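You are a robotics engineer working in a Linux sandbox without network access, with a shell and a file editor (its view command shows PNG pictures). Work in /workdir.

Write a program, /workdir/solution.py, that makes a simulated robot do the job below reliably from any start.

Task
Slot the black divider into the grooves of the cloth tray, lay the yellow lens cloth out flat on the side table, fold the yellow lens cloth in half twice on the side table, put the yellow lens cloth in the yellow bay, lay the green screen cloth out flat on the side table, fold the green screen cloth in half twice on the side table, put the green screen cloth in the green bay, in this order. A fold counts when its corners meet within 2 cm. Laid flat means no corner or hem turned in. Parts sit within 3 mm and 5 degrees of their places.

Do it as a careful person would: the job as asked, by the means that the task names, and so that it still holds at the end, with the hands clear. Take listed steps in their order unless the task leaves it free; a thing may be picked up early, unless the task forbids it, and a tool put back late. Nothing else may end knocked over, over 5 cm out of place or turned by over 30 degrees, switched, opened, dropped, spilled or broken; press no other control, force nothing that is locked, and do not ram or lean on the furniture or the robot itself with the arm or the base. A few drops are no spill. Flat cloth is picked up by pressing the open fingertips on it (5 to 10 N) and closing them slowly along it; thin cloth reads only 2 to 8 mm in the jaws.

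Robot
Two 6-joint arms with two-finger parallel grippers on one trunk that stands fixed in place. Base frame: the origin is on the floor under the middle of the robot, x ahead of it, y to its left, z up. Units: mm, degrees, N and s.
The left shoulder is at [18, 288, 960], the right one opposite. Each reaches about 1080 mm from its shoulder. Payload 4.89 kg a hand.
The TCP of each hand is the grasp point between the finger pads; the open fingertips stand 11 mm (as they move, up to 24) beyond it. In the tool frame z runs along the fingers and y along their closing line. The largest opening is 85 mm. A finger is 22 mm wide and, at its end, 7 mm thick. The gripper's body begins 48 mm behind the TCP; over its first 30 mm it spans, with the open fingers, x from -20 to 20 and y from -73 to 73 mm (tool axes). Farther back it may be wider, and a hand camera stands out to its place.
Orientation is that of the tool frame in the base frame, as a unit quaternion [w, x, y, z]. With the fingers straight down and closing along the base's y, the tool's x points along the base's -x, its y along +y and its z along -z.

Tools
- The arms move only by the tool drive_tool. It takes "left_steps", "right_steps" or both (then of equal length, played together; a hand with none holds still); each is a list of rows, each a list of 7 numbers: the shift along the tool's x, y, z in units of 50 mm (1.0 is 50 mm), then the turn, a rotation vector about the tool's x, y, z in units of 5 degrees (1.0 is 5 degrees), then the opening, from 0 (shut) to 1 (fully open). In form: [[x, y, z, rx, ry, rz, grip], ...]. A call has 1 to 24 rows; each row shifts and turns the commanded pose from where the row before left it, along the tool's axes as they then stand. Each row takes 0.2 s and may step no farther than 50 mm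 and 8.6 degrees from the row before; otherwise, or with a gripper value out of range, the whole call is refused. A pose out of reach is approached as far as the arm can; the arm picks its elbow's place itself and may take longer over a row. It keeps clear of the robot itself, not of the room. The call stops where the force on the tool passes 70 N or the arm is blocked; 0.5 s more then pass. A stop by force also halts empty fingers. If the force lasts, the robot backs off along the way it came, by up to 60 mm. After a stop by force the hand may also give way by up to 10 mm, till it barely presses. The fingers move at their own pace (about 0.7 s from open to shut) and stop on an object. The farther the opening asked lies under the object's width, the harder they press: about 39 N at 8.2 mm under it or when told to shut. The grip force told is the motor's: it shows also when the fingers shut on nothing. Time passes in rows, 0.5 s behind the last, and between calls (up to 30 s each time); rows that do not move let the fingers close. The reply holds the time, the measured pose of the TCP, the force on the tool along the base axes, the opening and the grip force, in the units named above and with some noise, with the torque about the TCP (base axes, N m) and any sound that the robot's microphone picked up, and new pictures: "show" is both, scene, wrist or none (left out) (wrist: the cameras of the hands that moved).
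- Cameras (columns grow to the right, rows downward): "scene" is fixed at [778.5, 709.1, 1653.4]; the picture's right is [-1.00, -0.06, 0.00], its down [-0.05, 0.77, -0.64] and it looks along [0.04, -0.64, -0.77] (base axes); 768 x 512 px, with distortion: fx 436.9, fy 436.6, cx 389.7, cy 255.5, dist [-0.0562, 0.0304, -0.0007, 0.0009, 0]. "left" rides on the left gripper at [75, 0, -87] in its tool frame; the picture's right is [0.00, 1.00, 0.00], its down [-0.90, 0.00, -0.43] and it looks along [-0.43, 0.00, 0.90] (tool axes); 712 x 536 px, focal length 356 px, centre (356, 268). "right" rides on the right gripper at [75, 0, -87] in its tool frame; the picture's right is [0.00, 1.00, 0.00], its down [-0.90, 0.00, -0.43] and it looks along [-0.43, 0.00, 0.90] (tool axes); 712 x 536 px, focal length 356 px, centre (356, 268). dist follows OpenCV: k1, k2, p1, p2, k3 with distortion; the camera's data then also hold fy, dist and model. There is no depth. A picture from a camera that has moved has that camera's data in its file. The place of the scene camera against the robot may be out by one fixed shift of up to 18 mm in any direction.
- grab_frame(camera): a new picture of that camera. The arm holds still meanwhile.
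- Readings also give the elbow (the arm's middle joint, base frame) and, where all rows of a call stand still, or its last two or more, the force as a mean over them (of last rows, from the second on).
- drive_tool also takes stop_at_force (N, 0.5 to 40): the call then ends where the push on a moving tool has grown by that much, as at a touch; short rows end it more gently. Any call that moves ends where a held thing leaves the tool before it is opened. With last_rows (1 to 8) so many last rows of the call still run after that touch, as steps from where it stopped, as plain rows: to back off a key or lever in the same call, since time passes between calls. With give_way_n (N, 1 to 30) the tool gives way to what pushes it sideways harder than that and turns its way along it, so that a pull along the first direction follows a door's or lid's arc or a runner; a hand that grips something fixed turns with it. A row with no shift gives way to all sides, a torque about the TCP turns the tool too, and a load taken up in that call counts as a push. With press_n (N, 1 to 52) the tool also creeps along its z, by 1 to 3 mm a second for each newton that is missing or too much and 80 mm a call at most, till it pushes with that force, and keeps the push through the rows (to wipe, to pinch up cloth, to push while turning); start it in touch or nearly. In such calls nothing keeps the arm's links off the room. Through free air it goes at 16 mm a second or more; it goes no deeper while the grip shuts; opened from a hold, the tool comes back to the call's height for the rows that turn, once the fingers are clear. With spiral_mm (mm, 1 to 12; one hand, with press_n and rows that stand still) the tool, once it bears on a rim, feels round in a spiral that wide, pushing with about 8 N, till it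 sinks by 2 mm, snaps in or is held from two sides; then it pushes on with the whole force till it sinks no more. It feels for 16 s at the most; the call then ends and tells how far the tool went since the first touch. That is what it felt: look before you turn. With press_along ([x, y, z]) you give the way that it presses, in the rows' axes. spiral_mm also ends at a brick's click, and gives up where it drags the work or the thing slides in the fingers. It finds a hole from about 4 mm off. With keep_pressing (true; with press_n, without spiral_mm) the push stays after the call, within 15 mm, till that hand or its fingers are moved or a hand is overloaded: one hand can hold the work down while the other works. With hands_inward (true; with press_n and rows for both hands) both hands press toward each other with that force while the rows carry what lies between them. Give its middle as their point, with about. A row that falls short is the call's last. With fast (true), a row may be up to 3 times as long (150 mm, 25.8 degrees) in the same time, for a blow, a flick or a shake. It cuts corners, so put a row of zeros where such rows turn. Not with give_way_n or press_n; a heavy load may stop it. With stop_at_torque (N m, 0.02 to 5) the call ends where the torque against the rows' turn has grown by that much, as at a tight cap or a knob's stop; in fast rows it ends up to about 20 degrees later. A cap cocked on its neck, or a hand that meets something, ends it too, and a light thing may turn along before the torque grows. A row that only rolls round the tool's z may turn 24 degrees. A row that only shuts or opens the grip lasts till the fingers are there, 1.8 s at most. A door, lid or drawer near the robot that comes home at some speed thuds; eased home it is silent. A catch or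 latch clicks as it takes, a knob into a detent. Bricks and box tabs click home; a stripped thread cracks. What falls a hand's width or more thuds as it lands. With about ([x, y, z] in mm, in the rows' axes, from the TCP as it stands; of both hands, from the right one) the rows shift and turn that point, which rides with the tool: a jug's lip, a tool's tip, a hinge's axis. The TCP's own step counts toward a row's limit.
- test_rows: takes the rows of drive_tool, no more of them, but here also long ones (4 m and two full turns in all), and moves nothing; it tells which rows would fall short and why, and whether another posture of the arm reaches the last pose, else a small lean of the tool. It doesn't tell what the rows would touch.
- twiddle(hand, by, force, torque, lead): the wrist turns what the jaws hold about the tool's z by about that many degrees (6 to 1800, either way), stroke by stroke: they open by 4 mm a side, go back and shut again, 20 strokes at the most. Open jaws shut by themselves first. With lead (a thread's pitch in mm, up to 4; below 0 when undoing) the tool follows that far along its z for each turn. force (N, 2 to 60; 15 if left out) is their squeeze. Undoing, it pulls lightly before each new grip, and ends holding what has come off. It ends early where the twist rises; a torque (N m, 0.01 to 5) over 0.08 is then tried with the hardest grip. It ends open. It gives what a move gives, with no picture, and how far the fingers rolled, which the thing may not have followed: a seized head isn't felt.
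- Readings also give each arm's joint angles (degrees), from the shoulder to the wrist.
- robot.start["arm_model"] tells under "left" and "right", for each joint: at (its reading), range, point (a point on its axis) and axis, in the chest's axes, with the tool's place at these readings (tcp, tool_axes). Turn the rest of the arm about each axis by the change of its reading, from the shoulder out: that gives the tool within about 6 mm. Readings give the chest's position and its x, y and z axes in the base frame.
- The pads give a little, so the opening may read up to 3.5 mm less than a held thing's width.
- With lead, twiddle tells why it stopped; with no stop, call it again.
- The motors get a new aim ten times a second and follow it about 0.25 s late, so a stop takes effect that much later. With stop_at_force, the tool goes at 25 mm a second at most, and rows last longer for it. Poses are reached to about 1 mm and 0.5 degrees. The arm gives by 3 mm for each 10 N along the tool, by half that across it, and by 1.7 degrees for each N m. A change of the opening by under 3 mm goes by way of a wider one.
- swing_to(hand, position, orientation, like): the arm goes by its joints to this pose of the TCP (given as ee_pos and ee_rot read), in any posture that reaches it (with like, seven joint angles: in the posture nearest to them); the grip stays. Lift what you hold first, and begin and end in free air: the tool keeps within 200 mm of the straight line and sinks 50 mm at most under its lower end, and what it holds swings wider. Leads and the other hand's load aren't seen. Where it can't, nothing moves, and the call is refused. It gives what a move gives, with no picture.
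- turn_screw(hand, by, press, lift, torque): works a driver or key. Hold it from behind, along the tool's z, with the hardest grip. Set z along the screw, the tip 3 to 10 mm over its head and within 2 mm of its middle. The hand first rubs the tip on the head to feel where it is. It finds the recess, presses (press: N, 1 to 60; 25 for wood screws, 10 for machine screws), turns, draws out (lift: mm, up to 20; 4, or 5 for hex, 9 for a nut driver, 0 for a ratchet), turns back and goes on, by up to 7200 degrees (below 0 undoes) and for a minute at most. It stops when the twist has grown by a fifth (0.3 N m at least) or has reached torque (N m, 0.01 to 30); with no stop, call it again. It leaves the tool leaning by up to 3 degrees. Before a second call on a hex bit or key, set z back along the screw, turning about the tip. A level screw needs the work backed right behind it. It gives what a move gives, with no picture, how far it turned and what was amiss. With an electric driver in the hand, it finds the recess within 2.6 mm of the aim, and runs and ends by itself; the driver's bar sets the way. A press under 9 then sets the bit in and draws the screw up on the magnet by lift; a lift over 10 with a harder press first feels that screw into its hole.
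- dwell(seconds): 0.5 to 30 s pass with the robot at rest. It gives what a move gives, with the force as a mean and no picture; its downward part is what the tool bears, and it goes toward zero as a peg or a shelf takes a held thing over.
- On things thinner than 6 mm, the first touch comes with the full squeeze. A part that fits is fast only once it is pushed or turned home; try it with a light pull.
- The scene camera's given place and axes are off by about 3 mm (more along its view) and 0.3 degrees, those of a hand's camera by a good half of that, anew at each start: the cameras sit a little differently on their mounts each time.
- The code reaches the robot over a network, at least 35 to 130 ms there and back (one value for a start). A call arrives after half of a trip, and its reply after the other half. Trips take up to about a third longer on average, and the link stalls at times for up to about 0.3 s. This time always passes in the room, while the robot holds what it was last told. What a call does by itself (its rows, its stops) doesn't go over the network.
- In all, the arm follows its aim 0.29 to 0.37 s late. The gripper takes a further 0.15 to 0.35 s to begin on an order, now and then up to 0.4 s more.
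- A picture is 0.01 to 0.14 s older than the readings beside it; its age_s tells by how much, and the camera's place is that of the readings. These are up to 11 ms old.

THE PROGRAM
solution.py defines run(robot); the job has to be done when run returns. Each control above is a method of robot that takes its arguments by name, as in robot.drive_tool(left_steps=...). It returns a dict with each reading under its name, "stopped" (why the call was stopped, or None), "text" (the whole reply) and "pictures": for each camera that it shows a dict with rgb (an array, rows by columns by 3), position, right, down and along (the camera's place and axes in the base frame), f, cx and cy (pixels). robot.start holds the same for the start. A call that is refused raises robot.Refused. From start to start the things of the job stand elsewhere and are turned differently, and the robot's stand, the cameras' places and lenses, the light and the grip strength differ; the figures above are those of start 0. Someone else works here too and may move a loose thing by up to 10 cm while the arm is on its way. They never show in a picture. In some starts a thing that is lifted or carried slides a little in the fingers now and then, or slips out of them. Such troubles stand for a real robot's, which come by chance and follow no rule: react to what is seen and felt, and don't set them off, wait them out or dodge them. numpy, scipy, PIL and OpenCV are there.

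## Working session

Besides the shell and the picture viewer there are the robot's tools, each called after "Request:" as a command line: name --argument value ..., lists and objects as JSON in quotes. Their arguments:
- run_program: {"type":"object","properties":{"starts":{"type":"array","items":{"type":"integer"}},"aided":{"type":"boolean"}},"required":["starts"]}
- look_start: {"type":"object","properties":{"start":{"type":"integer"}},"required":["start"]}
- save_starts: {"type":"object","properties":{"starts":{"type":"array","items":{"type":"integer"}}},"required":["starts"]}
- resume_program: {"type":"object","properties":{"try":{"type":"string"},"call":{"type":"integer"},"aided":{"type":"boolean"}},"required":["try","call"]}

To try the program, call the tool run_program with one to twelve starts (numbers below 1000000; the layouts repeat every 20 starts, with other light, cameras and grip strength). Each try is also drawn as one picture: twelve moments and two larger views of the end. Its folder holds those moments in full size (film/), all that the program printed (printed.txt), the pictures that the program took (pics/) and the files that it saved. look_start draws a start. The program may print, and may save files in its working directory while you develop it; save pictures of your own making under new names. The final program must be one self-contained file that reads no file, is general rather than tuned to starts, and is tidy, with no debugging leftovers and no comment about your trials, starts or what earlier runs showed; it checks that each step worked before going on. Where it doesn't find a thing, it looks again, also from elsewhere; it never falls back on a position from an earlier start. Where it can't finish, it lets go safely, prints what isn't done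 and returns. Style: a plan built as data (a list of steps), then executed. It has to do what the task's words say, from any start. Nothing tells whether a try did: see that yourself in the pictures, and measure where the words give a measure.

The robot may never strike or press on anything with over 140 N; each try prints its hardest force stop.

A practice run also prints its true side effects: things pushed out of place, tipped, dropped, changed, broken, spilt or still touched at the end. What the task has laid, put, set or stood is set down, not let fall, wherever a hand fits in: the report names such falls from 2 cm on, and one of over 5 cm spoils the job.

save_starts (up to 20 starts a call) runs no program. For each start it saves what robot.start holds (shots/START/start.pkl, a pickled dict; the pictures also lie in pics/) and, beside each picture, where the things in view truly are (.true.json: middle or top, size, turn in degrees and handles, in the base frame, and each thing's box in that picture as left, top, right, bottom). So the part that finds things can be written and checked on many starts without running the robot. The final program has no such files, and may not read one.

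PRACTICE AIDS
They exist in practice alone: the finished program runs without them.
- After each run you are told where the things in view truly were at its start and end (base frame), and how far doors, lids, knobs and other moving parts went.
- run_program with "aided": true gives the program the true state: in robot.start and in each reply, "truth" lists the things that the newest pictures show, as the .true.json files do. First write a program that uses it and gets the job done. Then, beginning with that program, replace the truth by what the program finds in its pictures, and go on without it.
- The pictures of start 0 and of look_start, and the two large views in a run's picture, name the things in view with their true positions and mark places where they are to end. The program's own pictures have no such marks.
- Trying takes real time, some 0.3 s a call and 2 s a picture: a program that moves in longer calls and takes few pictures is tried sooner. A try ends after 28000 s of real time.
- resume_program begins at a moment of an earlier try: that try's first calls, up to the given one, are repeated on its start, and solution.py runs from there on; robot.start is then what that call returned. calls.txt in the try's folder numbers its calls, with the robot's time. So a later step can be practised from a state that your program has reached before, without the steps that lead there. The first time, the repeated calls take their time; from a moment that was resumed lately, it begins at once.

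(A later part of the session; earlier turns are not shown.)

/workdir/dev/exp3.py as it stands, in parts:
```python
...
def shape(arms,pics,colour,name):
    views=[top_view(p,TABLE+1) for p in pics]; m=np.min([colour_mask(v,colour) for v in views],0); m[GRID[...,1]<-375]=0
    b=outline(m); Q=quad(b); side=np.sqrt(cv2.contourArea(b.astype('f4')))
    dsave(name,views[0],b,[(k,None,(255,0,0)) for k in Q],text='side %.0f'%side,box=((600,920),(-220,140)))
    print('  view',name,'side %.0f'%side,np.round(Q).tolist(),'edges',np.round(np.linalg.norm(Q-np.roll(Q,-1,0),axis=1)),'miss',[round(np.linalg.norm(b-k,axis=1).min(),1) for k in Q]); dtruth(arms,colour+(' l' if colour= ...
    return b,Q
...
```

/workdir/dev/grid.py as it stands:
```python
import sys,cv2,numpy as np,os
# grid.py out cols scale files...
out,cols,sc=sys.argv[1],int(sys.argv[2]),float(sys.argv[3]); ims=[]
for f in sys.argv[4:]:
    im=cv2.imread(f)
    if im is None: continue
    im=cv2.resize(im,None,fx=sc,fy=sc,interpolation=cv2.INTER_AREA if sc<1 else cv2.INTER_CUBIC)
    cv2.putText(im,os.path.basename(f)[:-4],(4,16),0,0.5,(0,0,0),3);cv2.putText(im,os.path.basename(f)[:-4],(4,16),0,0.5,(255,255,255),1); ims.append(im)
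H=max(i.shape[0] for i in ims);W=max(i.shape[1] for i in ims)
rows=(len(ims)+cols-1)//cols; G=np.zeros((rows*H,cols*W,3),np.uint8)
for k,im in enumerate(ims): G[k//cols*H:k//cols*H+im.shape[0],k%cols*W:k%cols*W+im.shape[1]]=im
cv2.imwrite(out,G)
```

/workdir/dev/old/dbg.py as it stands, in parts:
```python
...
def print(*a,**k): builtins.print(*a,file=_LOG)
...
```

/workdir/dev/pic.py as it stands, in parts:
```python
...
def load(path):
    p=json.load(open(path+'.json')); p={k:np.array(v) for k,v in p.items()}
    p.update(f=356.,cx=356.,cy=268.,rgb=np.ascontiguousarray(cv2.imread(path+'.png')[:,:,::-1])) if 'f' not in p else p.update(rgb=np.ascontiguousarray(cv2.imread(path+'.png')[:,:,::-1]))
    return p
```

Request:
run_program --starts '[706,707,708,709,710,711,712,713,714,715,716,717]'

```text
start 706: the program ran to its end; ended at 859 s after 347 calls; force stops 0; side effects: none; picture: runs/017_start706/film.png
truly, at the start (base frame, mm): black divider middle [679.0, -207.0, 767.0], turned -89.0 degrees; yellow lens cloth middle [875.0, 17.0, 759.0]; side table top [860.0, -35.0, 740.0], turned 0.0 degrees; yellow bay top [734.0, -455.0, 744.0], turned -90.0 degrees; green screen cloth middle [827.0, -300.0, 757.0]; green bay top [905.0, -455.0, 744.0], turned -90.0 degrees; divider stand middle [679.0, -205.0, 747.0], turned -89.0 degrees; cloth tray middle [820.0, -455.0, 760.0], turned -90.0 degrees
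truly, at the end (base frame, mm): black divider middle [820.0, -456.0, 767.0], turned -90.0 degrees; yellow lens cloth middle [813.0, -71.0, 746.0]; side table top [860.0, -35.0, 740.0], turned 0.0 degrees; yellow bay top [734.0, -455.0, 744.0], turned -90.0 degrees; green screen cloth middle [826.0, -300.0, 756.0]; green bay top [905.0, -455.0, 744.0], turned -90.0 degrees; divider stand middle [675.0, -204.0, 747.0], turned -91.0 degrees; cloth tray middle [820.0, -455.0, 760.0], turned -90.0 degrees; microfibre cloth middle [861.0, 271.0, 743.0]
Not done: lay the yellow cloth out flat

start 707: the program ran to its end; ended at 932 s after 351 calls; force stops 0; side effects: none; picture: runs/017_start707/film.png
truly, at the start (base frame, mm): black divider middle [673.0, -267.0, 767.0], turned -85.0 degrees; yellow lens cloth middle [875.0, 17.0, 759.0]; side table top [860.0, -35.0, 740.0], turned 0.0 degrees; yellow bay top [734.0, -455.0, 744.0], turned -90.0 degrees; green screen cloth middle [827.0, -300.0, 757.0]; green bay top [905.0, -455.0, 744.0], turned -90.0 degrees; divider stand middle [673.0, -266.0, 747.0], turned -85.0 degrees; cloth tray middle [820.0, -455.0, 760.0], turned -90.0 degrees
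truly, at the end (base frame, mm): black divider middle [820.0, -454.0, 767.0], turned -90.0 degrees; yellow lens cloth middle [843.0, -36.0, 746.0]; side table top [860.0, -35.0, 740.0], turned 0.0 degrees; yellow bay top [734.0, -455.0, 744.0], turned -90.0 degrees; green screen cloth middle [841.0, -315.0, 756.0]; green bay top [905.0, -455.0, 744.0], turned -90.0 degrees; divider stand middle [675.0, -267.0, 747.0], turned -85.0 degrees; cloth tray middle [820.0, -455.0, 760.0], turned -90.0 degrees; microfibre cloth middle [861.0, 271.0, 743.0]
Not done: lay the yellow cloth out flat

start 708: the program ran to its end; ended at 998 s after 401 calls; force stops 0; side effects: none; picture: runs/017_start708/film.png
truly, at the start (base frame, mm): black divider middle [708.0, -196.0, 767.0], turned -113.0 degrees; yellow lens cloth middle [875.0, 17.0, 759.0]; side table top [860.0, -35.0, 740.0], turned 0.0 degrees; yellow bay top [734.0, -455.0, 744.0], turned -90.0 degrees; green screen cloth middle [827.0, -300.0, 757.0]; green bay top [905.0, -455.0, 744.0], turned -90.0 degrees; cloth tray middle [820.0, -455.0, 760.0], turned -90.0 degrees; divider stand middle [708.0, -195.0, 747.0], turned -113.0 degrees
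truly, at the end (base frame, mm): black divider middle [819.0, -456.0, 767.0], turned -90.0 degrees; yellow lens cloth middle [812.0, -70.0, 750.0]; side table top [860.0, -35.0, 740.0], turned 0.0 degrees; yellow bay top [734.0, -455.0, 744.0], turned -90.0 degrees; green screen cloth middle [827.0, -299.0, 756.0]; green bay top [905.0, -455.0, 744.0], turned -90.0 degrees; cloth tray middle [819.0, -455.0, 760.0], turned -90.0 degrees; divider stand middle [712.0, -196.0, 747.0], turned -114.0 degrees; microfibre cloth middle [861.0, 271.0, 743.0]
Not done: lay the yellow cloth out flat

start 709: the program ran to its end; ended at 971 s after 378 calls; force stops 0; side effects: none; picture: runs/017_start709/film.png
truly, at the start (base frame, mm): black divider middle [724.0, -210.0, 767.0], turned -92.0 degrees; yellow lens cloth middle [875.0, 17.0, 759.0]; side table top [860.0, -35.0, 740.0], turned 0.0 degrees; yellow bay top [734.0, -455.0, 744.0], turned -90.0 degrees; green screen cloth middle [827.0, -300.0, 757.0]; green bay top [905.0, -455.0, 744.0], turned -90.0 degrees; cloth tray middle [820.0, -455.0, 760.0], turned -90.0 degrees; divider stand middle [724.0, -209.0, 747.0], turned -92.0 degrees
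truly, at the end (base frame, mm): black divider middle [819.0, -456.0, 767.0], turned -90.0 degrees; yellow lens cloth middle [823.0, -125.0, 746.0]; side table top [860.0, -35.0, 740.0], turned 0.0 degrees; yellow bay top [734.0, -456.0, 744.0], turned -90.0 degrees; green screen cloth middle [827.0, -300.0, 756.0]; green bay top [905.0, -456.0, 744.0], turned -90.0 degrees; cloth tray middle [820.0, -456.0, 760.0], turned -90.0 degrees; divider stand middle [727.0, -208.0, 748.0], turned -91.0 degrees; microfibre cloth middle [861.0, 271.0, 743.0]
Not done: lay the yellow cloth out flat

start 710: the program ran to its end; ended at 903 s after 330 calls; force stops 0; side effects: none; picture: runs/017_start710/film.png
truly, at the start (base frame, mm): black divider middle [709.0, -214.0, 767.0], turned -89.0 degrees; yellow lens cloth middle [875.0, 17.0, 759.0]; side table top [860.0, -35.0, 740.0], turned 0.0 degrees; yellow bay top [734.0, -455.0, 744.0], turned -90.0 degrees; green screen cloth middle [827.0, -300.0, 757.0]; green bay top [905.0, -455.0, 744.0], turned -90.0 degrees; divider stand middle [709.0, -213.0, 747.0], turned -89.0 degrees; microfibre cloth middle [861.0, 271.0, 743.0]; cloth tray middle [820.0, -455.0, 760.0], turned -90.0 degrees
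truly, at the end (base frame, mm): black divider middle [820.0, -455.0, 767.0], turned -90.0 degrees; yellow lens cloth middle [781.0, -174.0, 755.0]; side table top [860.0, -35.0, 740.0], turned 0.0 degrees; yellow bay top [735.0, -455.0, 744.0], turned -90.0 degrees; green screen cloth middle [827.0, -299.0, 756.0]; green bay top [906.0, -455.0, 744.0], turned -90.0 degrees; divider stand middle [710.0, -214.0, 747.0], turned -89.0 degrees; cloth tray middle [820.0, -455.0, 760.0], turned -90.0 degrees; microfibre cloth middle [861.0, 271.0, 743.0]
Not done: lay the yellow cloth out flat

start 711: the program ran to its end; ended at 948 s after 356 calls; force stops 0; side effects: duster was pushed out of place; picture: runs/017_start711/film.png
truly, at the start (base frame, mm): black divider middle [666.0, -176.0, 767.0], turned -88.0 degrees; yellow lens cloth middle [875.0, 17.0, 759.0]; side table top [860.0, -35.0, 740.0], turned 0.0 degrees; yellow bay top [734.0, -455.0, 744.0], turned -90.0 degrees; green screen cloth middle [827.0, -300.0, 757.0]; green bay top [905.0, -455.0, 744.0], turned -90.0 degrees; divider stand middle [666.0, -174.0, 747.0], turned -88.0 degrees; cloth tray middle [820.0, -455.0, 760.0], turned -90.0 degrees
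truly, at the end (base frame, mm): black divider middle [820.0, -456.0, 767.0], turned -90.0 degrees; yellow lens cloth middle [794.0, 14.0, 747.0]; side table top [860.0, -35.0, 740.0], turned 0.0 degrees; yellow bay top [735.0, -455.0, 744.0], turned -90.0 degrees; green screen cloth middle [827.0, -300.0, 757.0]; green bay top [906.0, -455.0, 744.0], turned -90.0 degrees; cloth tray middle [820.0, -455.0, 760.0], turned -90.0 degrees; divider stand middle [668.0, -176.0, 747.0], turned -88.0 degrees; microfibre cloth middle [755.0, -164.0, 756.0]
Not done: lay the yellow cloth out flat

start 712: the program ran to its end; ended at 1007 s after 390 calls; force stops 0; side effects: none; picture: runs/017_start712/film.png
truly, at the start (base frame, mm): black divider middle [698.0, -210.0, 767.0], turned -109.0 degrees; yellow lens cloth middle [875.0, 17.0, 759.0]; side table top [860.0, -35.0, 740.0], turned 0.0 degrees; yellow bay top [734.0, -455.0, 744.0], turned -90.0 degrees; green screen cloth middle [827.0, -300.0, 757.0]; green bay top [905.0, -455.0, 744.0], turned -90.0 degrees; divider stand middle [699.0, -209.0, 747.0], turned -109.0 degrees; cloth tray middle [820.0, -455.0, 760.0], turned -90.0 degrees
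truly, at the end (base frame, mm): black divider middle [821.0, -454.0, 767.0], turned -90.0 degrees; yellow lens cloth middle [856.0, 12.0, 746.0]; side table top [860.0, -35.0, 740.0], turned 0.0 degrees; yellow bay top [735.0, -455.0, 744.0], turned -90.0 degrees; green screen cloth middle [827.0, -297.0, 756.0]; green bay top [906.0, -455.0, 744.0], turned -90.0 degrees; divider stand middle [699.0, -208.0, 747.0], turned -108.0 degrees; cloth tray middle [820.0, -455.0, 760.0], turned -90.0 degrees; microfibre cloth middle [861.0, 271.0, 743.0]
Not done: lay the yellow cloth out flat

start 713: the program ran to its end; ended at 943 s after 376 calls; force stops 0; side effects: none; picture: runs/017_start713/film.png
truly, at the start (base frame, mm): black divider middle [673.0, -210.0, 767.0], turned -77.0 degrees; yellow lens cloth middle [875.0, 17.0, 759.0]; side table top [860.0, -35.0, 740.0], turned 0.0 degrees; yellow bay top [734.0, -455.0, 744.0], turned -90.0 degrees; green screen cloth middle [827.0, -300.0, 757.0]; green bay top [905.0, -455.0, 744.0], turned -90.0 degrees; microfibre cloth middle [861.0, 271.0, 743.0]; divider stand middle [672.0, -209.0, 747.0], turned -77.0 degrees; new carbon filter middle [981.0, -136.0, 745.0], turned 20.0 degrees
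truly, at the end (base frame, mm): black divider middle [820.0, -455.0, 767.0], turned -90.0 degrees; yellow lens cloth middle [753.0, -133.0, 748.0]; side table top [860.0, -35.0, 740.0], turned 0.0 degrees; yellow bay top [735.0, -455.0, 744.0], turned -90.0 degrees; green screen cloth middle [827.0, -299.0, 756.0]; green bay top [906.0, -455.0, 744.0], turned -90.0 degrees; divider stand middle [671.0, -210.0, 747.0], turned -77.0 degrees; cloth tray middle [820.0, -455.0, 760.0], turned -90.0 degrees; microfibre cloth middle [861.0, 271.0, 743.0]
Not done: lay the yellow cloth out flat

start 714: the program ran to its end; ended at 984 s after 358 calls; force stops 0; side effects: none; picture: runs/017_start714/film.png
truly, at the start (base frame, mm): black divider middle [721.0, -204.0, 767.0], turned -102.0 degrees; yellow lens cloth middle [875.0, 17.0, 759.0]; side table top [860.0, -35.0, 740.0], turned 0.0 degrees; yellow bay top [734.0, -455.0, 744.0], turned -90.0 degrees; green screen cloth middle [827.0, -300.0, 757.0]; green bay top [905.0, -455.0, 744.0], turned -90.0 degrees; cloth tray middle [820.0, -455.0, 760.0], turned -90.0 degrees; divider stand middle [722.0, -203.0, 747.0], turned -102.0 degrees; microfibre cloth middle [861.0, 271.0, 743.0]
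truly, at the end (base frame, mm): black divider middle [820.0, -455.0, 767.0], turned -90.0 degrees; yellow lens cloth middle [792.0, -78.0, 749.0]; side table top [860.0, -35.0, 740.0], turned 0.0 degrees; yellow bay top [735.0, -455.0, 744.0], turned -90.0 degrees; green screen cloth middle [827.0, -299.0, 756.0]; green bay top [906.0, -455.0, 744.0], turned -90.0 degrees; cloth tray middle [820.0, -455.0, 760.0], turned -90.0 degrees; divider stand middle [720.0, -206.0, 747.0], turned -101.0 degrees; microfibre cloth middle [861.0, 271.0, 743.0]
Not done: lay the yellow cloth out flat

start 715: the program ran to its end; ended at 909 s after 368 calls; force stops 0; side effects: none; picture: runs/017_start715/film.png
truly, at the start (base frame, mm): black divider middle [736.0, -168.0, 767.0], turned -88.0 degrees; yellow lens cloth middle [875.0, 17.0, 759.0]; side table top [860.0, -35.0, 740.0], turned 0.0 degrees; yellow bay top [734.0, -455.0, 744.0], turned -90.0 degrees; green screen cloth middle [827.0, -300.0, 757.0]; green bay top [905.0, -455.0, 744.0], turned -90.0 degrees; cloth tray middle [820.0, -455.0, 760.0], turned -90.0 degrees; divider stand middle [736.0, -167.0, 747.0], turned -88.0 degrees
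truly, at the end (base frame, mm): black divider middle [821.0, -455.0, 767.0], turned -90.0 degrees; yellow lens cloth middle [814.0, -101.0, 750.0]; side table top [860.0, -35.0, 740.0], turned 0.0 degrees; yellow bay top [736.0, -455.0, 744.0], turned -90.0 degrees; green screen cloth middle [827.0, -299.0, 756.0]; green bay top [907.0, -455.0, 744.0], turned -90.0 degrees; cloth tray middle [821.0, -455.0, 760.0], turned -90.0 degrees; microfibre cloth middle [861.0, 271.0, 743.0]; divider stand middle [739.0, -170.0, 747.0], turned -88.0 degrees
Not done: lay the yellow cloth out flat

start 716: the program ran to its end; ended at 935 s after 356 calls; force stops 0; side effects: none; picture: runs/017_start716/film.png
truly, at the start (base frame, mm): black divider middle [733.0, -211.0, 767.0], turned -91.0 degrees; yellow lens cloth middle [875.0, 17.0, 759.0]; side table top [860.0, -35.0, 740.0], turned 0.0 degrees; yellow bay top [734.0, -455.0, 744.0], turned -90.0 degrees; green screen cloth middle [828.0, -299.0, 757.0]; green bay top [905.0, -455.0, 744.0], turned -90.0 degrees; cloth tray middle [820.0, -455.0, 760.0], turned -90.0 degrees; divider stand middle [733.0, -210.0, 747.0], turned -91.0 degrees; microfibre cloth middle [861.0, 271.0, 743.0]
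truly, at the end (base frame, mm): black divider middle [820.0, -455.0, 767.0], turned -90.0 degrees; yellow lens cloth middle [819.0, -87.0, 745.0]; side table top [860.0, -35.0, 740.0], turned 0.0 degrees; yellow bay top [734.0, -455.0, 744.0], turned -90.0 degrees; green screen cloth middle [829.0, -298.0, 756.0]; green bay top [905.0, -455.0, 744.0], turned -90.0 degrees; cloth tray middle [820.0, -455.0, 760.0], turned -90.0 degrees; divider stand middle [733.0, -209.0, 747.0], turned -91.0 degrees; microfibre cloth middle [861.0, 271.0, 743.0]
Not done: lay the yellow cloth out flat

start 717: the program ran to its end; ended at 925 s after 369 calls; force stops 0; side effects: none; picture: runs/017_start717/film.png
truly, at the start (base frame, mm): black divider middle [648.0, -209.0, 767.0], turned -90.0 degrees; yellow lens cloth middle [875.0, 17.0, 759.0]; side table top [860.0, -35.0, 740.0], turned 0.0 degrees; yellow bay top [734.0, -455.0, 744.0], turned -90.0 degrees; green screen cloth middle [827.0, -300.0, 757.0]; green bay top [905.0, -455.0, 744.0], turned -90.0 degrees; divider stand middle [647.0, -208.0, 747.0], turned -90.0 degrees; cloth tray middle [820.0, -455.0, 760.0], turned -90.0 degrees
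truly, at the end (base frame, mm): black divider middle [820.0, -456.0, 767.0], turned -90.0 degrees; yellow lens cloth middle [756.0, 12.0, 751.0]; side table top [860.0, -35.0, 740.0], turned 0.0 degrees; yellow bay top [734.0, -455.0, 744.0], turned -90.0 degrees; green screen cloth middle [852.0, -310.0, 754.0]; green bay top [905.0, -455.0, 744.0], turned -90.0 degrees; divider stand middle [643.0, -208.0, 747.0], turned -89.0 degrees; cloth tray middle [819.0, -455.0, 760.0], turned -90.0 degrees; microfibre cloth middle [861.0, 269.0, 743.0]
Not done: lay the yellow cloth out flat
```

```bash
cd /workdir && python dev/sum.py 017 | cut -c1-900; cat > dev/an17.py <<'E'
import glob,re,collections,pickle
R=[]
for d in sorted(glob.glob('runs/017_*')):
    cur=None; taut=0
    for l in open(d+'/log.txt'):
        l=l.strip()
        if l.startswith('taut'): taut=int(l.split()[-1])
        if l.startswith('X D'):
            p=l.split(); cur=dict(d=d,D=int(p[1][1]),A=int(p[2][1]),pic=glob.glob(d+'/'+p[3]+'_*')[0],taut=taut,done=False,gap=None,flaw=None); R.append(cur)
        elif cur:
            if l.startswith('NOTE A'): cur['flaw']=float(l.split()[-1])
            if l.startswith('PINCH apex'): cur['gap']=re.findall(r', ([\d.-]+)\)',l)[0]
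            if l.startswith('XDONE'): cur['done']=True
            if l.startswith('view') and ' look ' in l:
                cur['side']=int(l.split()[4]); cur['after']=glob.glob(d+'/'+l.split()[1]+'_*')[0]; cur=None
pickle.dump(R,open('/tmp/R.pkl','wb'))
for D in range(6):
    print('D',D,' '.join('A%d:t%d:g%s:%s'%(r['A'],r['taut'],r['gap'],r.get('side') if r['done'] else '-') for r in sorted(R,key=lambda r:r['A']) if r['D']==D))
E
python dev/an17.py
```

```text
706 
     <lay yellow 103> |01 125 pick_u(0.0) !the grip was lost |02 128 L210 L305 D0 A2 flaw 3.0 apex(0.1) !the grip was lost |07 145 L174 L276 D2 A3 flaw 11.5 |11 161 L295 D0 A2 flaw 1.0 apex(0.0) !the grip was lost |15 181 L223 L211 L245 !no diagonal |19 178 L208 L230 L190 !no diagonal |23 152 L215 L208 L267 !no diagonal |27 153 L214 L258 L249 !no diagonal |31 211 L232 L280 D4 A4 flaw 8.7 |35 202 END 1 clk 859 real 3070
707 
     <lay yellow 92> |01 124 L280 D2 A4 flaw 0.0 |04 171 L299 D2 A3 flaw 0.2 |07 202 L310 D2 A2 flaw 5.9 apex(0.0) !the grip was lost |11 155 L282 D0 A4 flaw 0.3 apex(0.0) !the grip was lost |14 189 L286 D4 A3 flaw 13.2 |17 203 L258 L301 D3 A2 flaw 8.4 apex(0.1) !the grip was lost |22 168 L222 L259 L246 !no diagonal |26 196 L247 L278 D3 !no apex |30 180 L281 D3 A1 flaw 5.6 |33 144 L269 D5 A3 flaw 7.7 |37 184 END 1 clk 932 real 3110
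708 !the divider does not go in 
     <lay yellow 215> |02 125 L190 L252 L296 D1 A3 flaw 2.4 |07 214 L310 D0 A4 flaw 0.0 |10 227[2 2 51 4] L275 D1 A2 flaw 0.0 apex(0.0) !the grip was lost |14 180 L229 L266 L249 !no diagonal |18 174 L299 D4 A2 flaw 10.3 apex(0.2) !the grip was lost |22 161 L276 D2 A1 flaw 2.1 apex(0.0) !the grip was lost |25 182 L301 D5 !no apex |29 184 L221 L255 L264 !no diagonal |33 146 L250 L272 D1 A3 flaw 9.4 |37 164 END 1 clk 998 real 3184
709 
     <lay yellow 107> |01 124 L280 D2 A1 flaw 4.5 |04 167 L299 D5 !no apex |08 134 L293 D2 A1 flaw 4.9 |11 154 L240 L234 L264 !no diagonal |15 143 L180 L201 L232 !no diagonal |19 184 L299 D4 A3 flaw 6.2 |22 232[6 5 0 15] L294 D4 A3 flaw 0.0 apex(0.1) !the grip was lost |25 201 L307 D2 !the grip was lost |27 145 L268 D1 A2 flaw 0.0 apex(0.1) !the grip was lost |31 199 L243 L259 L204 !no diagonal |35 197 L248 L297 D3 A1 flaw 4.4 |39 213 END 1 clk 971 real 3292
710 
     <lay yellow 100> |01 127 L291 D2 A4 flaw 2.4 |04 214 L321 D3 !no apex |07 178 L276 D4 A1 flaw 0.0 |10 167 L286 D0 A3 flaw 4.2 apex(0.2) !the grip was lost |13 145 L314 D3 A4 flaw 0.0 |16 219 L266 L291 D0 A1 flaw 3.3 apex(0.0) !the grip was lost |20 188 L291 D1 A4 flaw 5.5 |23 228[20 1 56 6] L239 L262 L276 D2 A2 flaw 12.3 apex(0.0) !the grip was lost |29 146 L237 L240 L253 !no diagonal |33 186 END 1 clk 903 real 3045
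711 
     <lay yellow 102> |01 124 L303 D2 A3 flaw 1.6 |04 195 L286 D2 A3 flaw 7.3 apex(0.0) !the grip was lost |07 148 L247 L274 D0 A4 flaw 0.2 apex(0.0) !the grip was lost |11 178 L291 D1 A4 flaw 7.7 |14 228[12 6 44 2] L305 D1 A4 flaw 2.4 |17 231[7 8 54 5] L281 D1 A4 flaw 5.3 apex(0.2) !the grip was lost |20 187 L286 D2 A1 flaw 3.1 |23 193 L227 L289 D0 A3 flaw 6.9 |27 236[10 1 13 10] L305 D1 A1 flaw 3.6 |30 161 L222 L284 D5 A4 flaw 3.0 |35 211 END 1 clk 948 real 3388
712 
     <lay yellow 131> |01 124 L308 D0 A1 flaw 1.9 |04 162 L188 L283 D5 A4 flaw 5.1 apex(0.0) !the grip was lost |09 193 L275 D5 A2 flaw 7.3 apex(0.1) !the grip was lost |14 196 L264 L306 D4 A3 flaw 17.2 |18 166 L196 L283 D0 A3 flaw 1.6 |22 234[6 1 6 11] L299 D5 !no apex |26 197 L277 D0 A2 flaw 7.3 apex(0.0) !the grip was lost |30 180 L258 L285 D4 A4 flaw 3.8 apex(0.2) !the grip was lost |34 187 L246 L278 D0 A4 flaw 5.3 apex(0.0) !the grip was lost |38 193 L287 D0 A4 flaw 6.3 |41 159 END 1 clk 1007 real 3144
713 
     <lay yellow 93> |01 124 L202 L246 L242 !no diagonal |05 175 L273 D0 A2 flaw 0.5 apex(0.4) !the grip was lost |09 174 L275 D2 A2 flaw 0.0 apex(0.3) !the grip was lost |13 166 L283 D0 A2 flaw 3.4 apex(0.0) !the grip was lost |17 170 L175 L276 D4 A2 flaw 0.0 apex(0.1) !the grip was lost |22 179 L235 L231 L262 !no diagonal |26 209 L272 D5 !no apex |30 187 L205 L218 L229 !no diagonal |34 161 L216 L190 L201 !no diagonal |38 163 L238 L238 L252 !no diagonal |42 168 END 1 clk 943 real 3195
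714 !the grip was lost !the grip was lost 
     <lay yellow 186> |05 124 L301 D5 A3 flaw 4.7 |09 233[3 55 3 2] L284 D3 A4 flaw 4.5 apex(0.0) !the grip was lost |12 204 L295 D0 A4 flaw 0.1 apex(0.0) !the grip was lost |15 188 L291 D5 A4 flaw 10.4 |19 128 L155 L183 L317 D3 A1 flaw 11.0 |24 148 L217 !bunched |27 149 L155 L195 L271 D0 A4 flaw 1.3 apex(0.0) !the grip was lost |32 184 L298 D0 A3 flaw 5.2 |35 235[10 4 1 5] L275 D0 A1 flaw 1.9 apex(0.1) !the grip was lost |38 186 END 1 clk 984 real 3180
715 
     <lay yellow 121> |01 124 L199 L219 L291 D2 A3 flaw 5.7 |06 155 L239 L240 L286 D0 A4 flaw 0.0 |11 164 L260 L271 D5 !no apex |16 135 L233 L295 D4 A3 flaw 3.9 |20 236[13 8 8 8] L268 D2 A1 flaw 10.4 |23 211 L260 L270 D2 A3 flaw 12.7 |27 121 L244 L274 D5 A2 flaw 12.6 apex(0.0) !the grip was lost |33 121 L261 L296 D0 A3 flaw 2.1 |37 238[16 2 16 4] END 1 clk 909 real 3210
716 
     <lay yellow 94> |01 121 L299 D3 !no apex |04 165 L301 D1 A3 flaw 0.5 |07 220 L284 D2 A2 flaw 4.1 apex(0.0) !the grip was lost |11 156 L247 L251 L281 D5 A3 flaw 9.5 |17 231[4 8 1 22] L253 L193 L280 D5 A3 flaw 5.8 |23 195 L206 L215 L210 !no diagonal |27 164 L187 L230 L269 D4 A4 flaw 0.0 apex(0.4) !the grip was lost |32 194 L268 D2 A4 flaw 4.9 |35 166 L294 D0 A4 flaw 10.0 |38 220 END 1 clk 935 real 3199
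717 
     <lay yellow 138> |01 124 L304 xopen(0.0) !the grip was lost |03 168 L254 L301 D1 A2 flaw 0.0 apex(0.2) !the grip was lost |08 210 L225 L296 D0 A2 flaw 0.2 apex(0.1) !the grip was lost |13 181 L297 D0 A1 flaw 0.0 |16 235[6 3 5 19] L299 D0 A2 flaw 6.3 apex(0.0) !the grip was lost |20 144 L210 L225 L208 !no diagonal |24 152 L244 L225 L256 !no diagonal |28 154 L243 L282 D5 A3 flaw 6.3 |33 181 L267 L262 L257 !no diagonal |37 185 END 1 clk 924 real 3034
D 0 A1:t298:g0.0:- A1:t308:g3.3:162 A1:t298:g0.1:- A1:t297:g2.5:235 A2:t322:g0.1:- A2:t305:g0.0:- A2:t288:g0.0:- A2:t285:g0.4:- A2:t308:g0.0:- A2:t297:g0.1:- A2:t311:g0.0:- A3:t285:g0.2:- A3:t298:g2.5:236 A3:t270:g2.3:234 A3:t300:g2.1:235 A3:t296:g1.6:238 A4:t287:g0.0:- A4:t301:g1.8:227 A4:t276:g0.0:- A4:t275:g0.0:- A4:t292:g3.5:159 A4:t309:g0.0:- A4:t277:g0.0:- A4:t290:g3.1:164 A4:t294:g2.8:220
D 1 A1:t288:g2.6:161 A2:t289:g0.0:- A2:t241:g0.1:- A2:t280:g0.2:- A3:t300:g1.7:214 A3:t290:g3.0:164 A3:t294:g2.3:220 A4:t287:g2.1:228 A4:t305:g2.1:228 A4:t304:g2.0:231 A4:t275:g0.2:-
D 2 A1:t293:g0.0:- A1:t327:g5.1:167 A1:t322:g3.2:154 A1:t253:g2.0:193 A1:t241:g2.5:211 A2:t306:g0.0:- A2:t277:g0.0:- A2:t272:g0.3:- A2:t277:g0.0:- A3:t294:g1.7:161 A3:t288:g1.0:202 A3:t297:g1.1:195 A3:t283:g0.0:- A3:t267:g2.1:155 A3:t232:g2.7:121 A4:t245:g1.9:171 A4:t264:g1.9:214 A4:t236:g1.8:166
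D 3 A1:t275:gNone:- A1:t278:g2.7:144 A1:t295:g2.1:213 A1:t328:g4.3:148 A1:t295:gNone:- A2:t313:g0.1:- A3:t323:gNone:- A4:t300:g2.0:219 A4:t310:g0.0:-
D 4 A1:t286:g3.3:167 A2:t298:g0.2:- A2:t283:g0.1:- A3:t292:g2.4:203 A3:t307:g1.9:232 A3:t296:g0.1:- A3:t304:g2.9:166 A3:t304:g2.4:236 A4:t286:g2.0:202 A4:t287:g0.2:- A4:t288:g0.4:-
D 5 A1:t302:gNone:- A1:t306:gNone:- A1:t276:gNone:- A2:t273:g0.1:- A2:t266:g0.0:- A3:t277:g2.2:184 A3:t298:g2.1:233 A3:t277:g2.4:231 A3:t287:g2.4:195 A3:t301:g2.8:181 A4:t308:gNone:- A4:t282:g1.9:211 A4:t293:g0.0:- A4:t325:g4.4:128 A4:t272:gNone:-
```

```bash
cd /workdir && cat > dev/an17b.py <<'E'
import pickle,sys,cv2,numpy as np
R=pickle.load(open('/tmp/R.pkl','rb'))
def sheet(rs,out,cols=7,sc=0.62):
    ims=[]
    for r in rs:
        im=cv2.imread(r['pic'])[60:380,30:510]; im=cv2.resize(im,None,fx=sc,fy=sc,interpolation=cv2.INTER_AREA)
        t='%s D%d A%d t%d -> %s'%(r['pic'][-7:-4]+r['pic'].split('/')[-1][:3],r['D'],r['A'],r['taut'],r.get('side') if r['done'] else '-')
        cv2.putText(im,t,(4,im.shape[0]-6),0,0.45,(0,0,0),3);cv2.putText(im,t,(4,im.shape[0]-6),0,0.45,(255,255,255),1); ims.append(im)
    H,W=ims[0].shape[:2]; G=np.zeros(((len(ims)+cols-1)//cols*H,cols*W,3),np.uint8)
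    for k,im in enumerate(ims): G[k//cols*H:k//cols*H+H,k%cols*W:k%cols*W+W]=im
    cv2.imwrite(out,G)
sheet(sorted([r for r in R if r['D'] in map(int,sys.argv[2].split(','))],key=lambda r:(r['D'],r['A'])),sys.argv[1],6)
E
python dev/an17b.py dev/g.png 0,1; python dev/an17b.py dev/g2.png 3,4,5
```

```text
(no output)
```

View /workdir/dev/g.png

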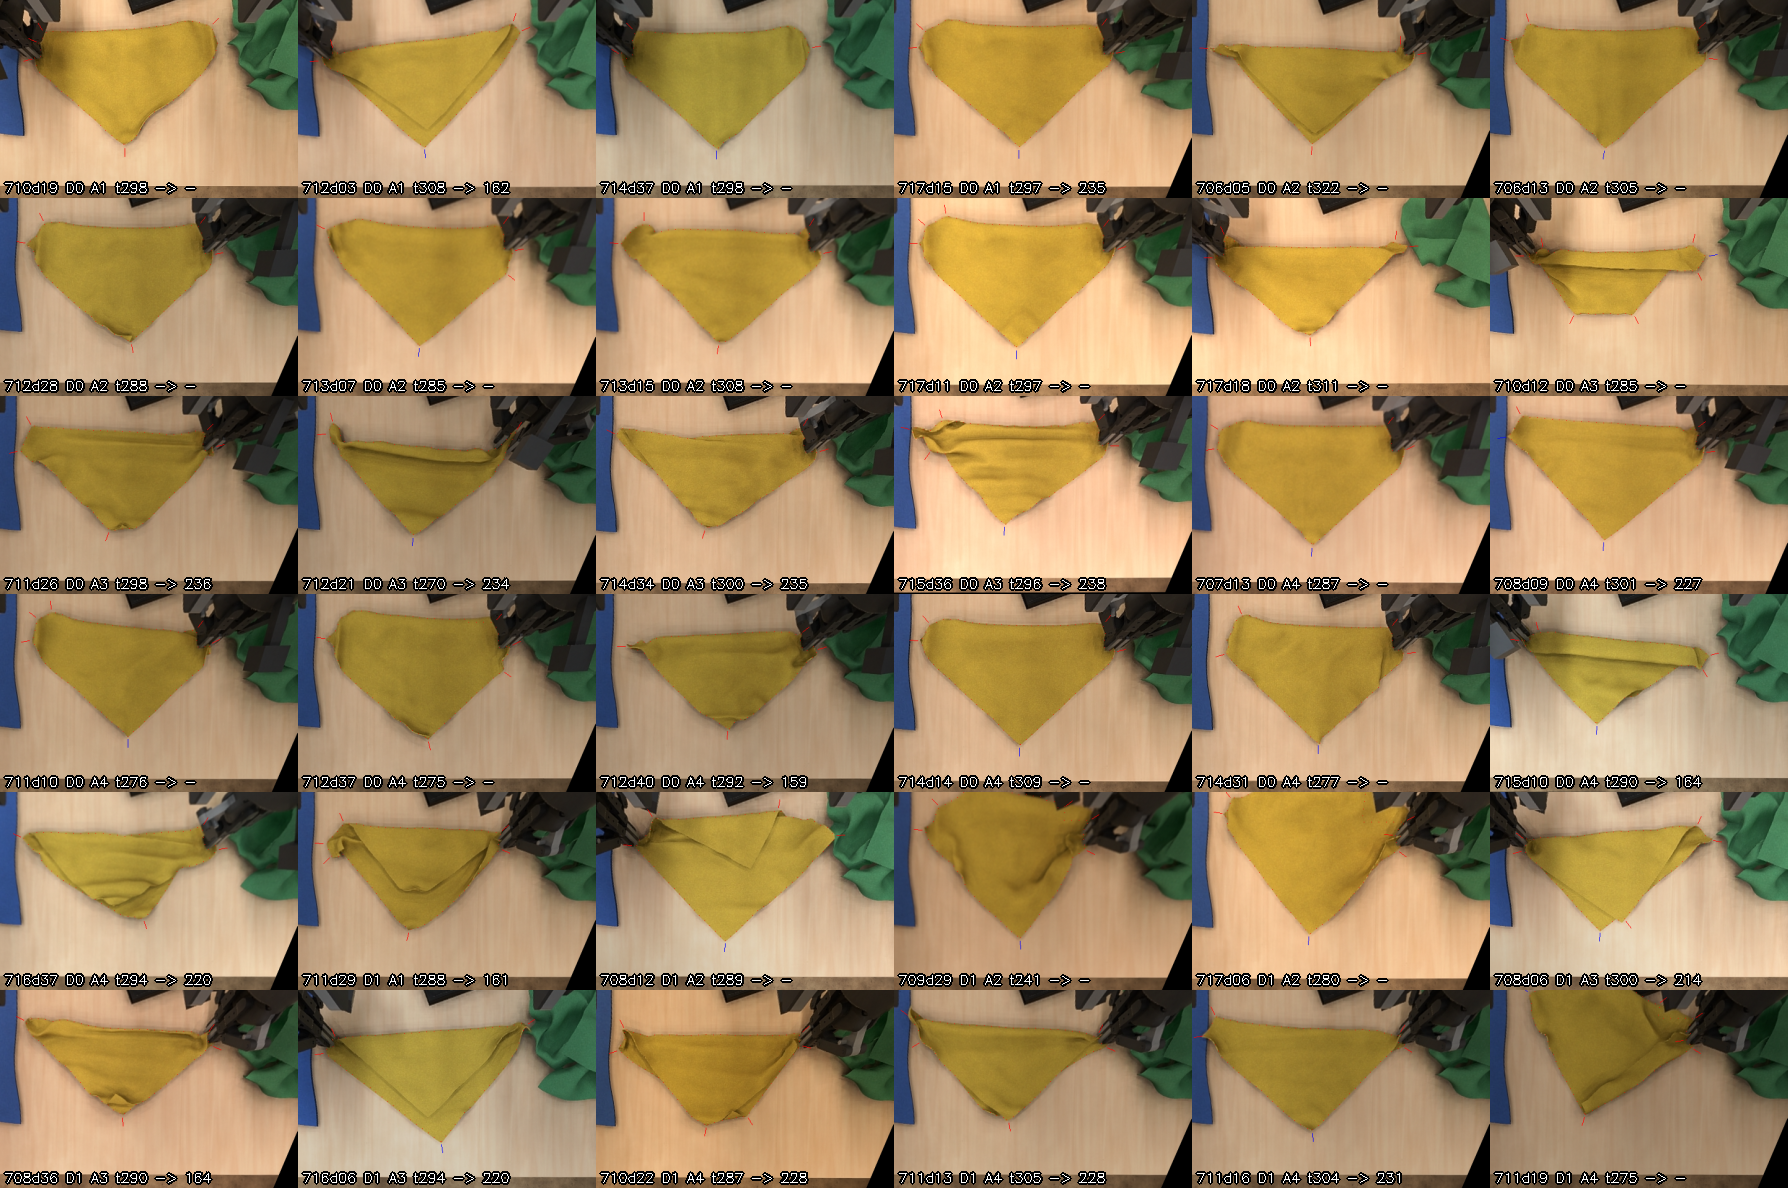

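View /workdir/dev/g2.png

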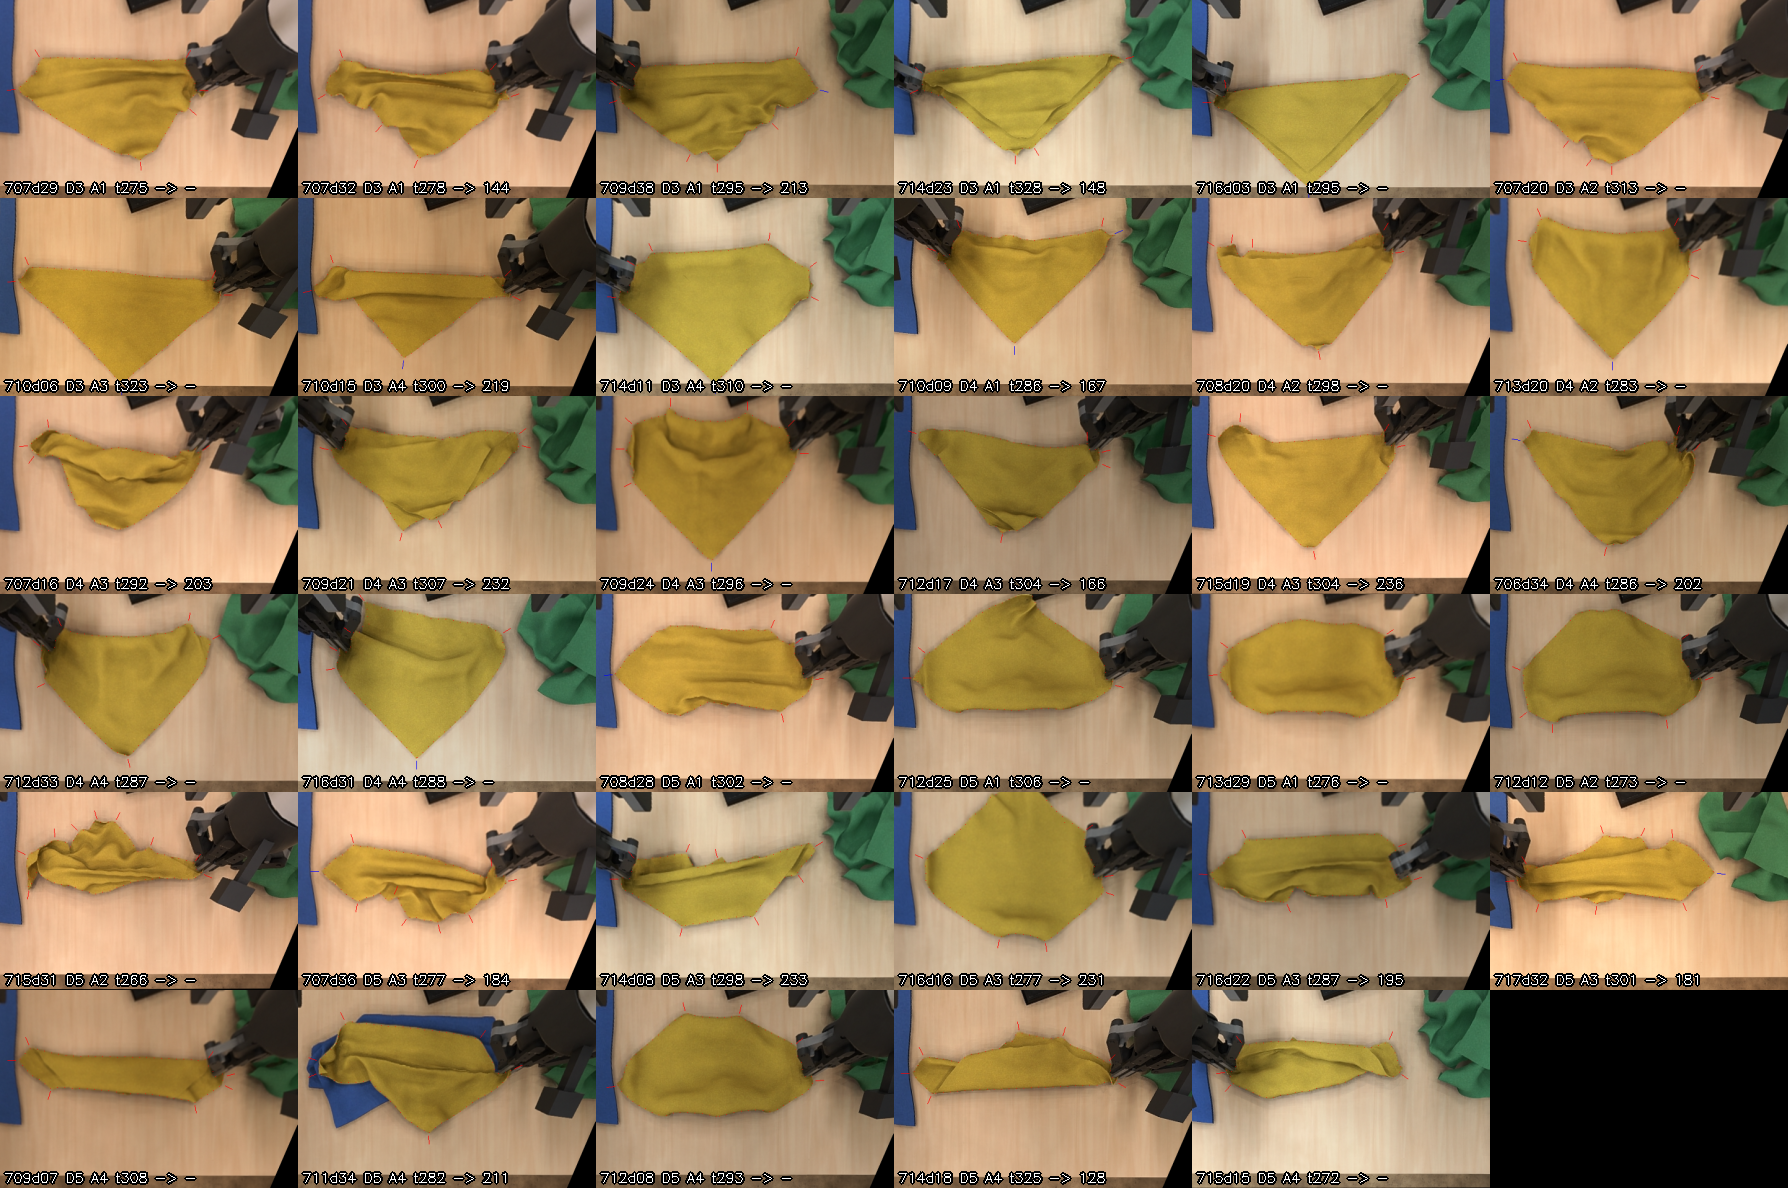

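```bash
cd /workdir && python dev/grid.py dev/g.png 7 0.5 $(ls runs/017_start706/d*.png | sed -n 14,34p) $(ls runs/017_start713/d*.png | sed -n 28,41p) $(ls runs/017_start711/d*.png | sed -n 28,34p); grep -v '^#' runs/017_start714/log.txt | head -40 | cut -c1-150;  grep -v '^#' runs/017_start708/log.txt | head -60 | cut -c1-150
```

```text
STEP find the table and the tray 0 clk 0
TABLE z 746.0 edge 607.5 spot -58 Box(middle=array([ 819.5 , -459.25]), way=array([ 0.99999573, -0.00292396]), length=340.0, width=168.0)
TABLE z 739.9 edge 607.5 spot -56 Box(middle=array([ 821.75, -462.5 ]), way=array([1., 0.]), length=340.0, width=168.0)
STEP slot the divider into the tray 0 clk 15
  tray [ 820.  -453.7] -0.16 [326.  156.4 326.  154.6]
  tray [ 820.5 -454.5] -0.02 [325.  157.4 325.  154.2]
TRAY Box(middle=array([ 820.25      , -454.14356995]), way=array([ 9.99999916e-01, -4.09780615e-04]), length=340.0, width=168.0) error [ 0.40340056 -0
  line None
   T []
FIT 1.05 [722.8, -201.6, 766.5, 78.4, 0.0, -93.7]
SETBACK the grip was lost
  tray [ 820.2 -454.2] 0.10 [326.4 156.4 324.8 154.7]
  seated line at -4.0 contrast 0.96
STEP slot the divider into the tray 1 clk 60
  line None
   T []
FIT 0.10 [1109.5, -310.9, 756.8, 91.6, -0.3, 70.2]
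  line None
   T []
FIT -0.61 [712.8, -249.9, 757.8, 73.3, 0.0, 88.8]
  line ([644.0, -61.5], 156, 3)
SETBACK the grip was lost
  tray [ 820.4 -454.3] 0.15 [325.6 156.3 324.8 154.6]
  seated line at -4.0 contrast 0.96
STEP slot the divider into the tray 2 clk 102
  line None
   T []
FIT 0.11 [1108.4, -310.3, 759.0, 89.3, 1.3, 70.8]
  line ([644.5, -62.0], 155, 4)
  tray [ 820.2 -454.3] 0.16 [326.4 156.4 324.7 154.6]
  plate end 77.2 black 64 light 143
INSERT 0 offset -2.8 depth 11.8
  tray [ 820.5 -454.3] 0.18 [325.  156.5 325.  154.4]
  seated line at -1.0 contrast 0.24
  seated line at 0.5 contrast 0.50
  seated top -0.6
  seated top -0.4
STEP slide the divider's stand out of the way 0 clk 158
  line None
  line ([722.2, -201.8], 163, 6)
STEP find the table and the tray 0 clk 0
TABLE z 741.0 edge 610.5 spot -57 Box(middle=array([ 819.75      , -461.49996948]), way=array([ 1.00000000e+00, -3.55890124e-07]), length=340.0, width
TABLE z 739.9 edge 610.5 spot -57 Box(middle=array([ 820.5 , -462.25]), way=array([ 0.99999577, -0.00290696]), length=340.0, width=168.0)
STEP slot the divider into the tray 0 clk 15
  tray [ 821.7 -456.2] -0.15 [323.4 155.3 321.7 153.6]
  tray [ 818.  -456.2] -0.16 [322.  155.3 322.  153.5]
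TRAY Box(middle=array([ 819.86147308, -456.20577621]), way=array([ 0.99999622, -0.00274927]), length=340.0, width=168.0) error [-1.24517832e-02  1.861
  line ([709.9, -198.8], 158, 8)
  line ([709.2, -199.2], 157, 8)
  tray [ 820.  -456.4] -0.19 [322.  154.9 322.  153.6]
  plate end 79.2 black 71 light 143
INSERT 0 offset -0.8 depth 38.7
  tray [ 820.  -456.2] -0.12 [322.  155.2 322.  153.2]
  plate end 79.2 black 97 light 157
INSERT 1 offset -0.8 depth 37.5
  tray [ 820.  -456.2] -0.15 [322.  155.3 322.  153.6]
  plate end 79.2 black 31 light 135
INSERT 2 offset -0.8 depth 40.0
LEVEL reach 24.4
  tray [ 820.  -456.3] -0.20 [322.  154.9 322.  153.8]
  plate end 79.2 black 85 light 146
INSERT 3 offset -0.8 depth 36.5
  tray [ 820.  -456.2] -0.15 [322.  155.3 322.  153.6]
  plate end 79.5 black 36 light 153
INSERT 4 offset -0.5 depth 40.0
  tray [ 820. -456.] -0.00 [322. 154. 322. 154.]
  plate end 79.2 black 59 light 146
INSERT 5 offset -0.8 depth 40.0
  tray [ 820.  -456.2] -0.14 [322.  155.3 322.  153.5]
  plate end 79.2 black 68 light 143
INSERT 6 offset -0.8 depth 39.2
  tray [ 820.  -456.3] -0.21 [322.  154.9 322.  153.8]
  plate end 79.2 black 69 light 158
INSERT 7 offset -0.8 depth 39.6
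SETBACK the divider does not go into the grooves
  tray [ 820.  -456.2] -0.15 [322.  155.3 322.  153.6]
  seated line at -3.5 contrast 0.96
STEP slot the divider into the tray 1 clk 133
  line None
   T []
FIT 0.95 [741.9, -140.4, 772.9, 89.6, 0.8, -89.7]
LEVEL reach 19.9
  tray [ 820.  -456.2] -0.16 [322.  155.3 322.  153.5]
  plate end 78.2 black 98 light 147
INSERT 0 offset -1.8 depth 16.1
  tray [ 819.7 -456.5] -0.29 [323.4 154.1 321.6 153.9]
  seated line at -1.0 contrast 0.25
  seated line at -1.0 contrast 0.46
  seated top -0.7
  seated top -0.6
STEP slide the divider's stand out of the way 0 clk 194
  line ([712.1, -198.8], 161, 6)
STAND Box(middle=array([ 712.08282471, -198.75585938]), way=array([0.40199004, 0.91564404]), length=160.925048828125, width=5.689882278442383)
  line ([647.4, 330.0], 161, 6)
STAND Box(middle=array([647.42919922, 329.98986816]), way=array([0.01086895, 0.99994093]), length=161.02313232421875, width=5.858408451080322)
STEP lay the yellow cloth out flat 0 clk 215
  view d02 look side 125 sides [146, 106, 214, 103] miss [8.3, 21.8, 11.7, 17.4] stray 20.9 crease 8.4 14.1 mid [876.0, 16.0] flaws [np.float64(3.9), 
PINCH pick_up [('l', 3.9, 2.6)]
  view d03 peek side 165 sides [132, 203, 162, 205] miss [17.7, 2.1, 40.2, 17.0] stray 25.8 crease 6.6 19.1 mid [775.0, 69.0] flaws [0.2, np.float64(1
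  trail length 190 flaw 14.3
```

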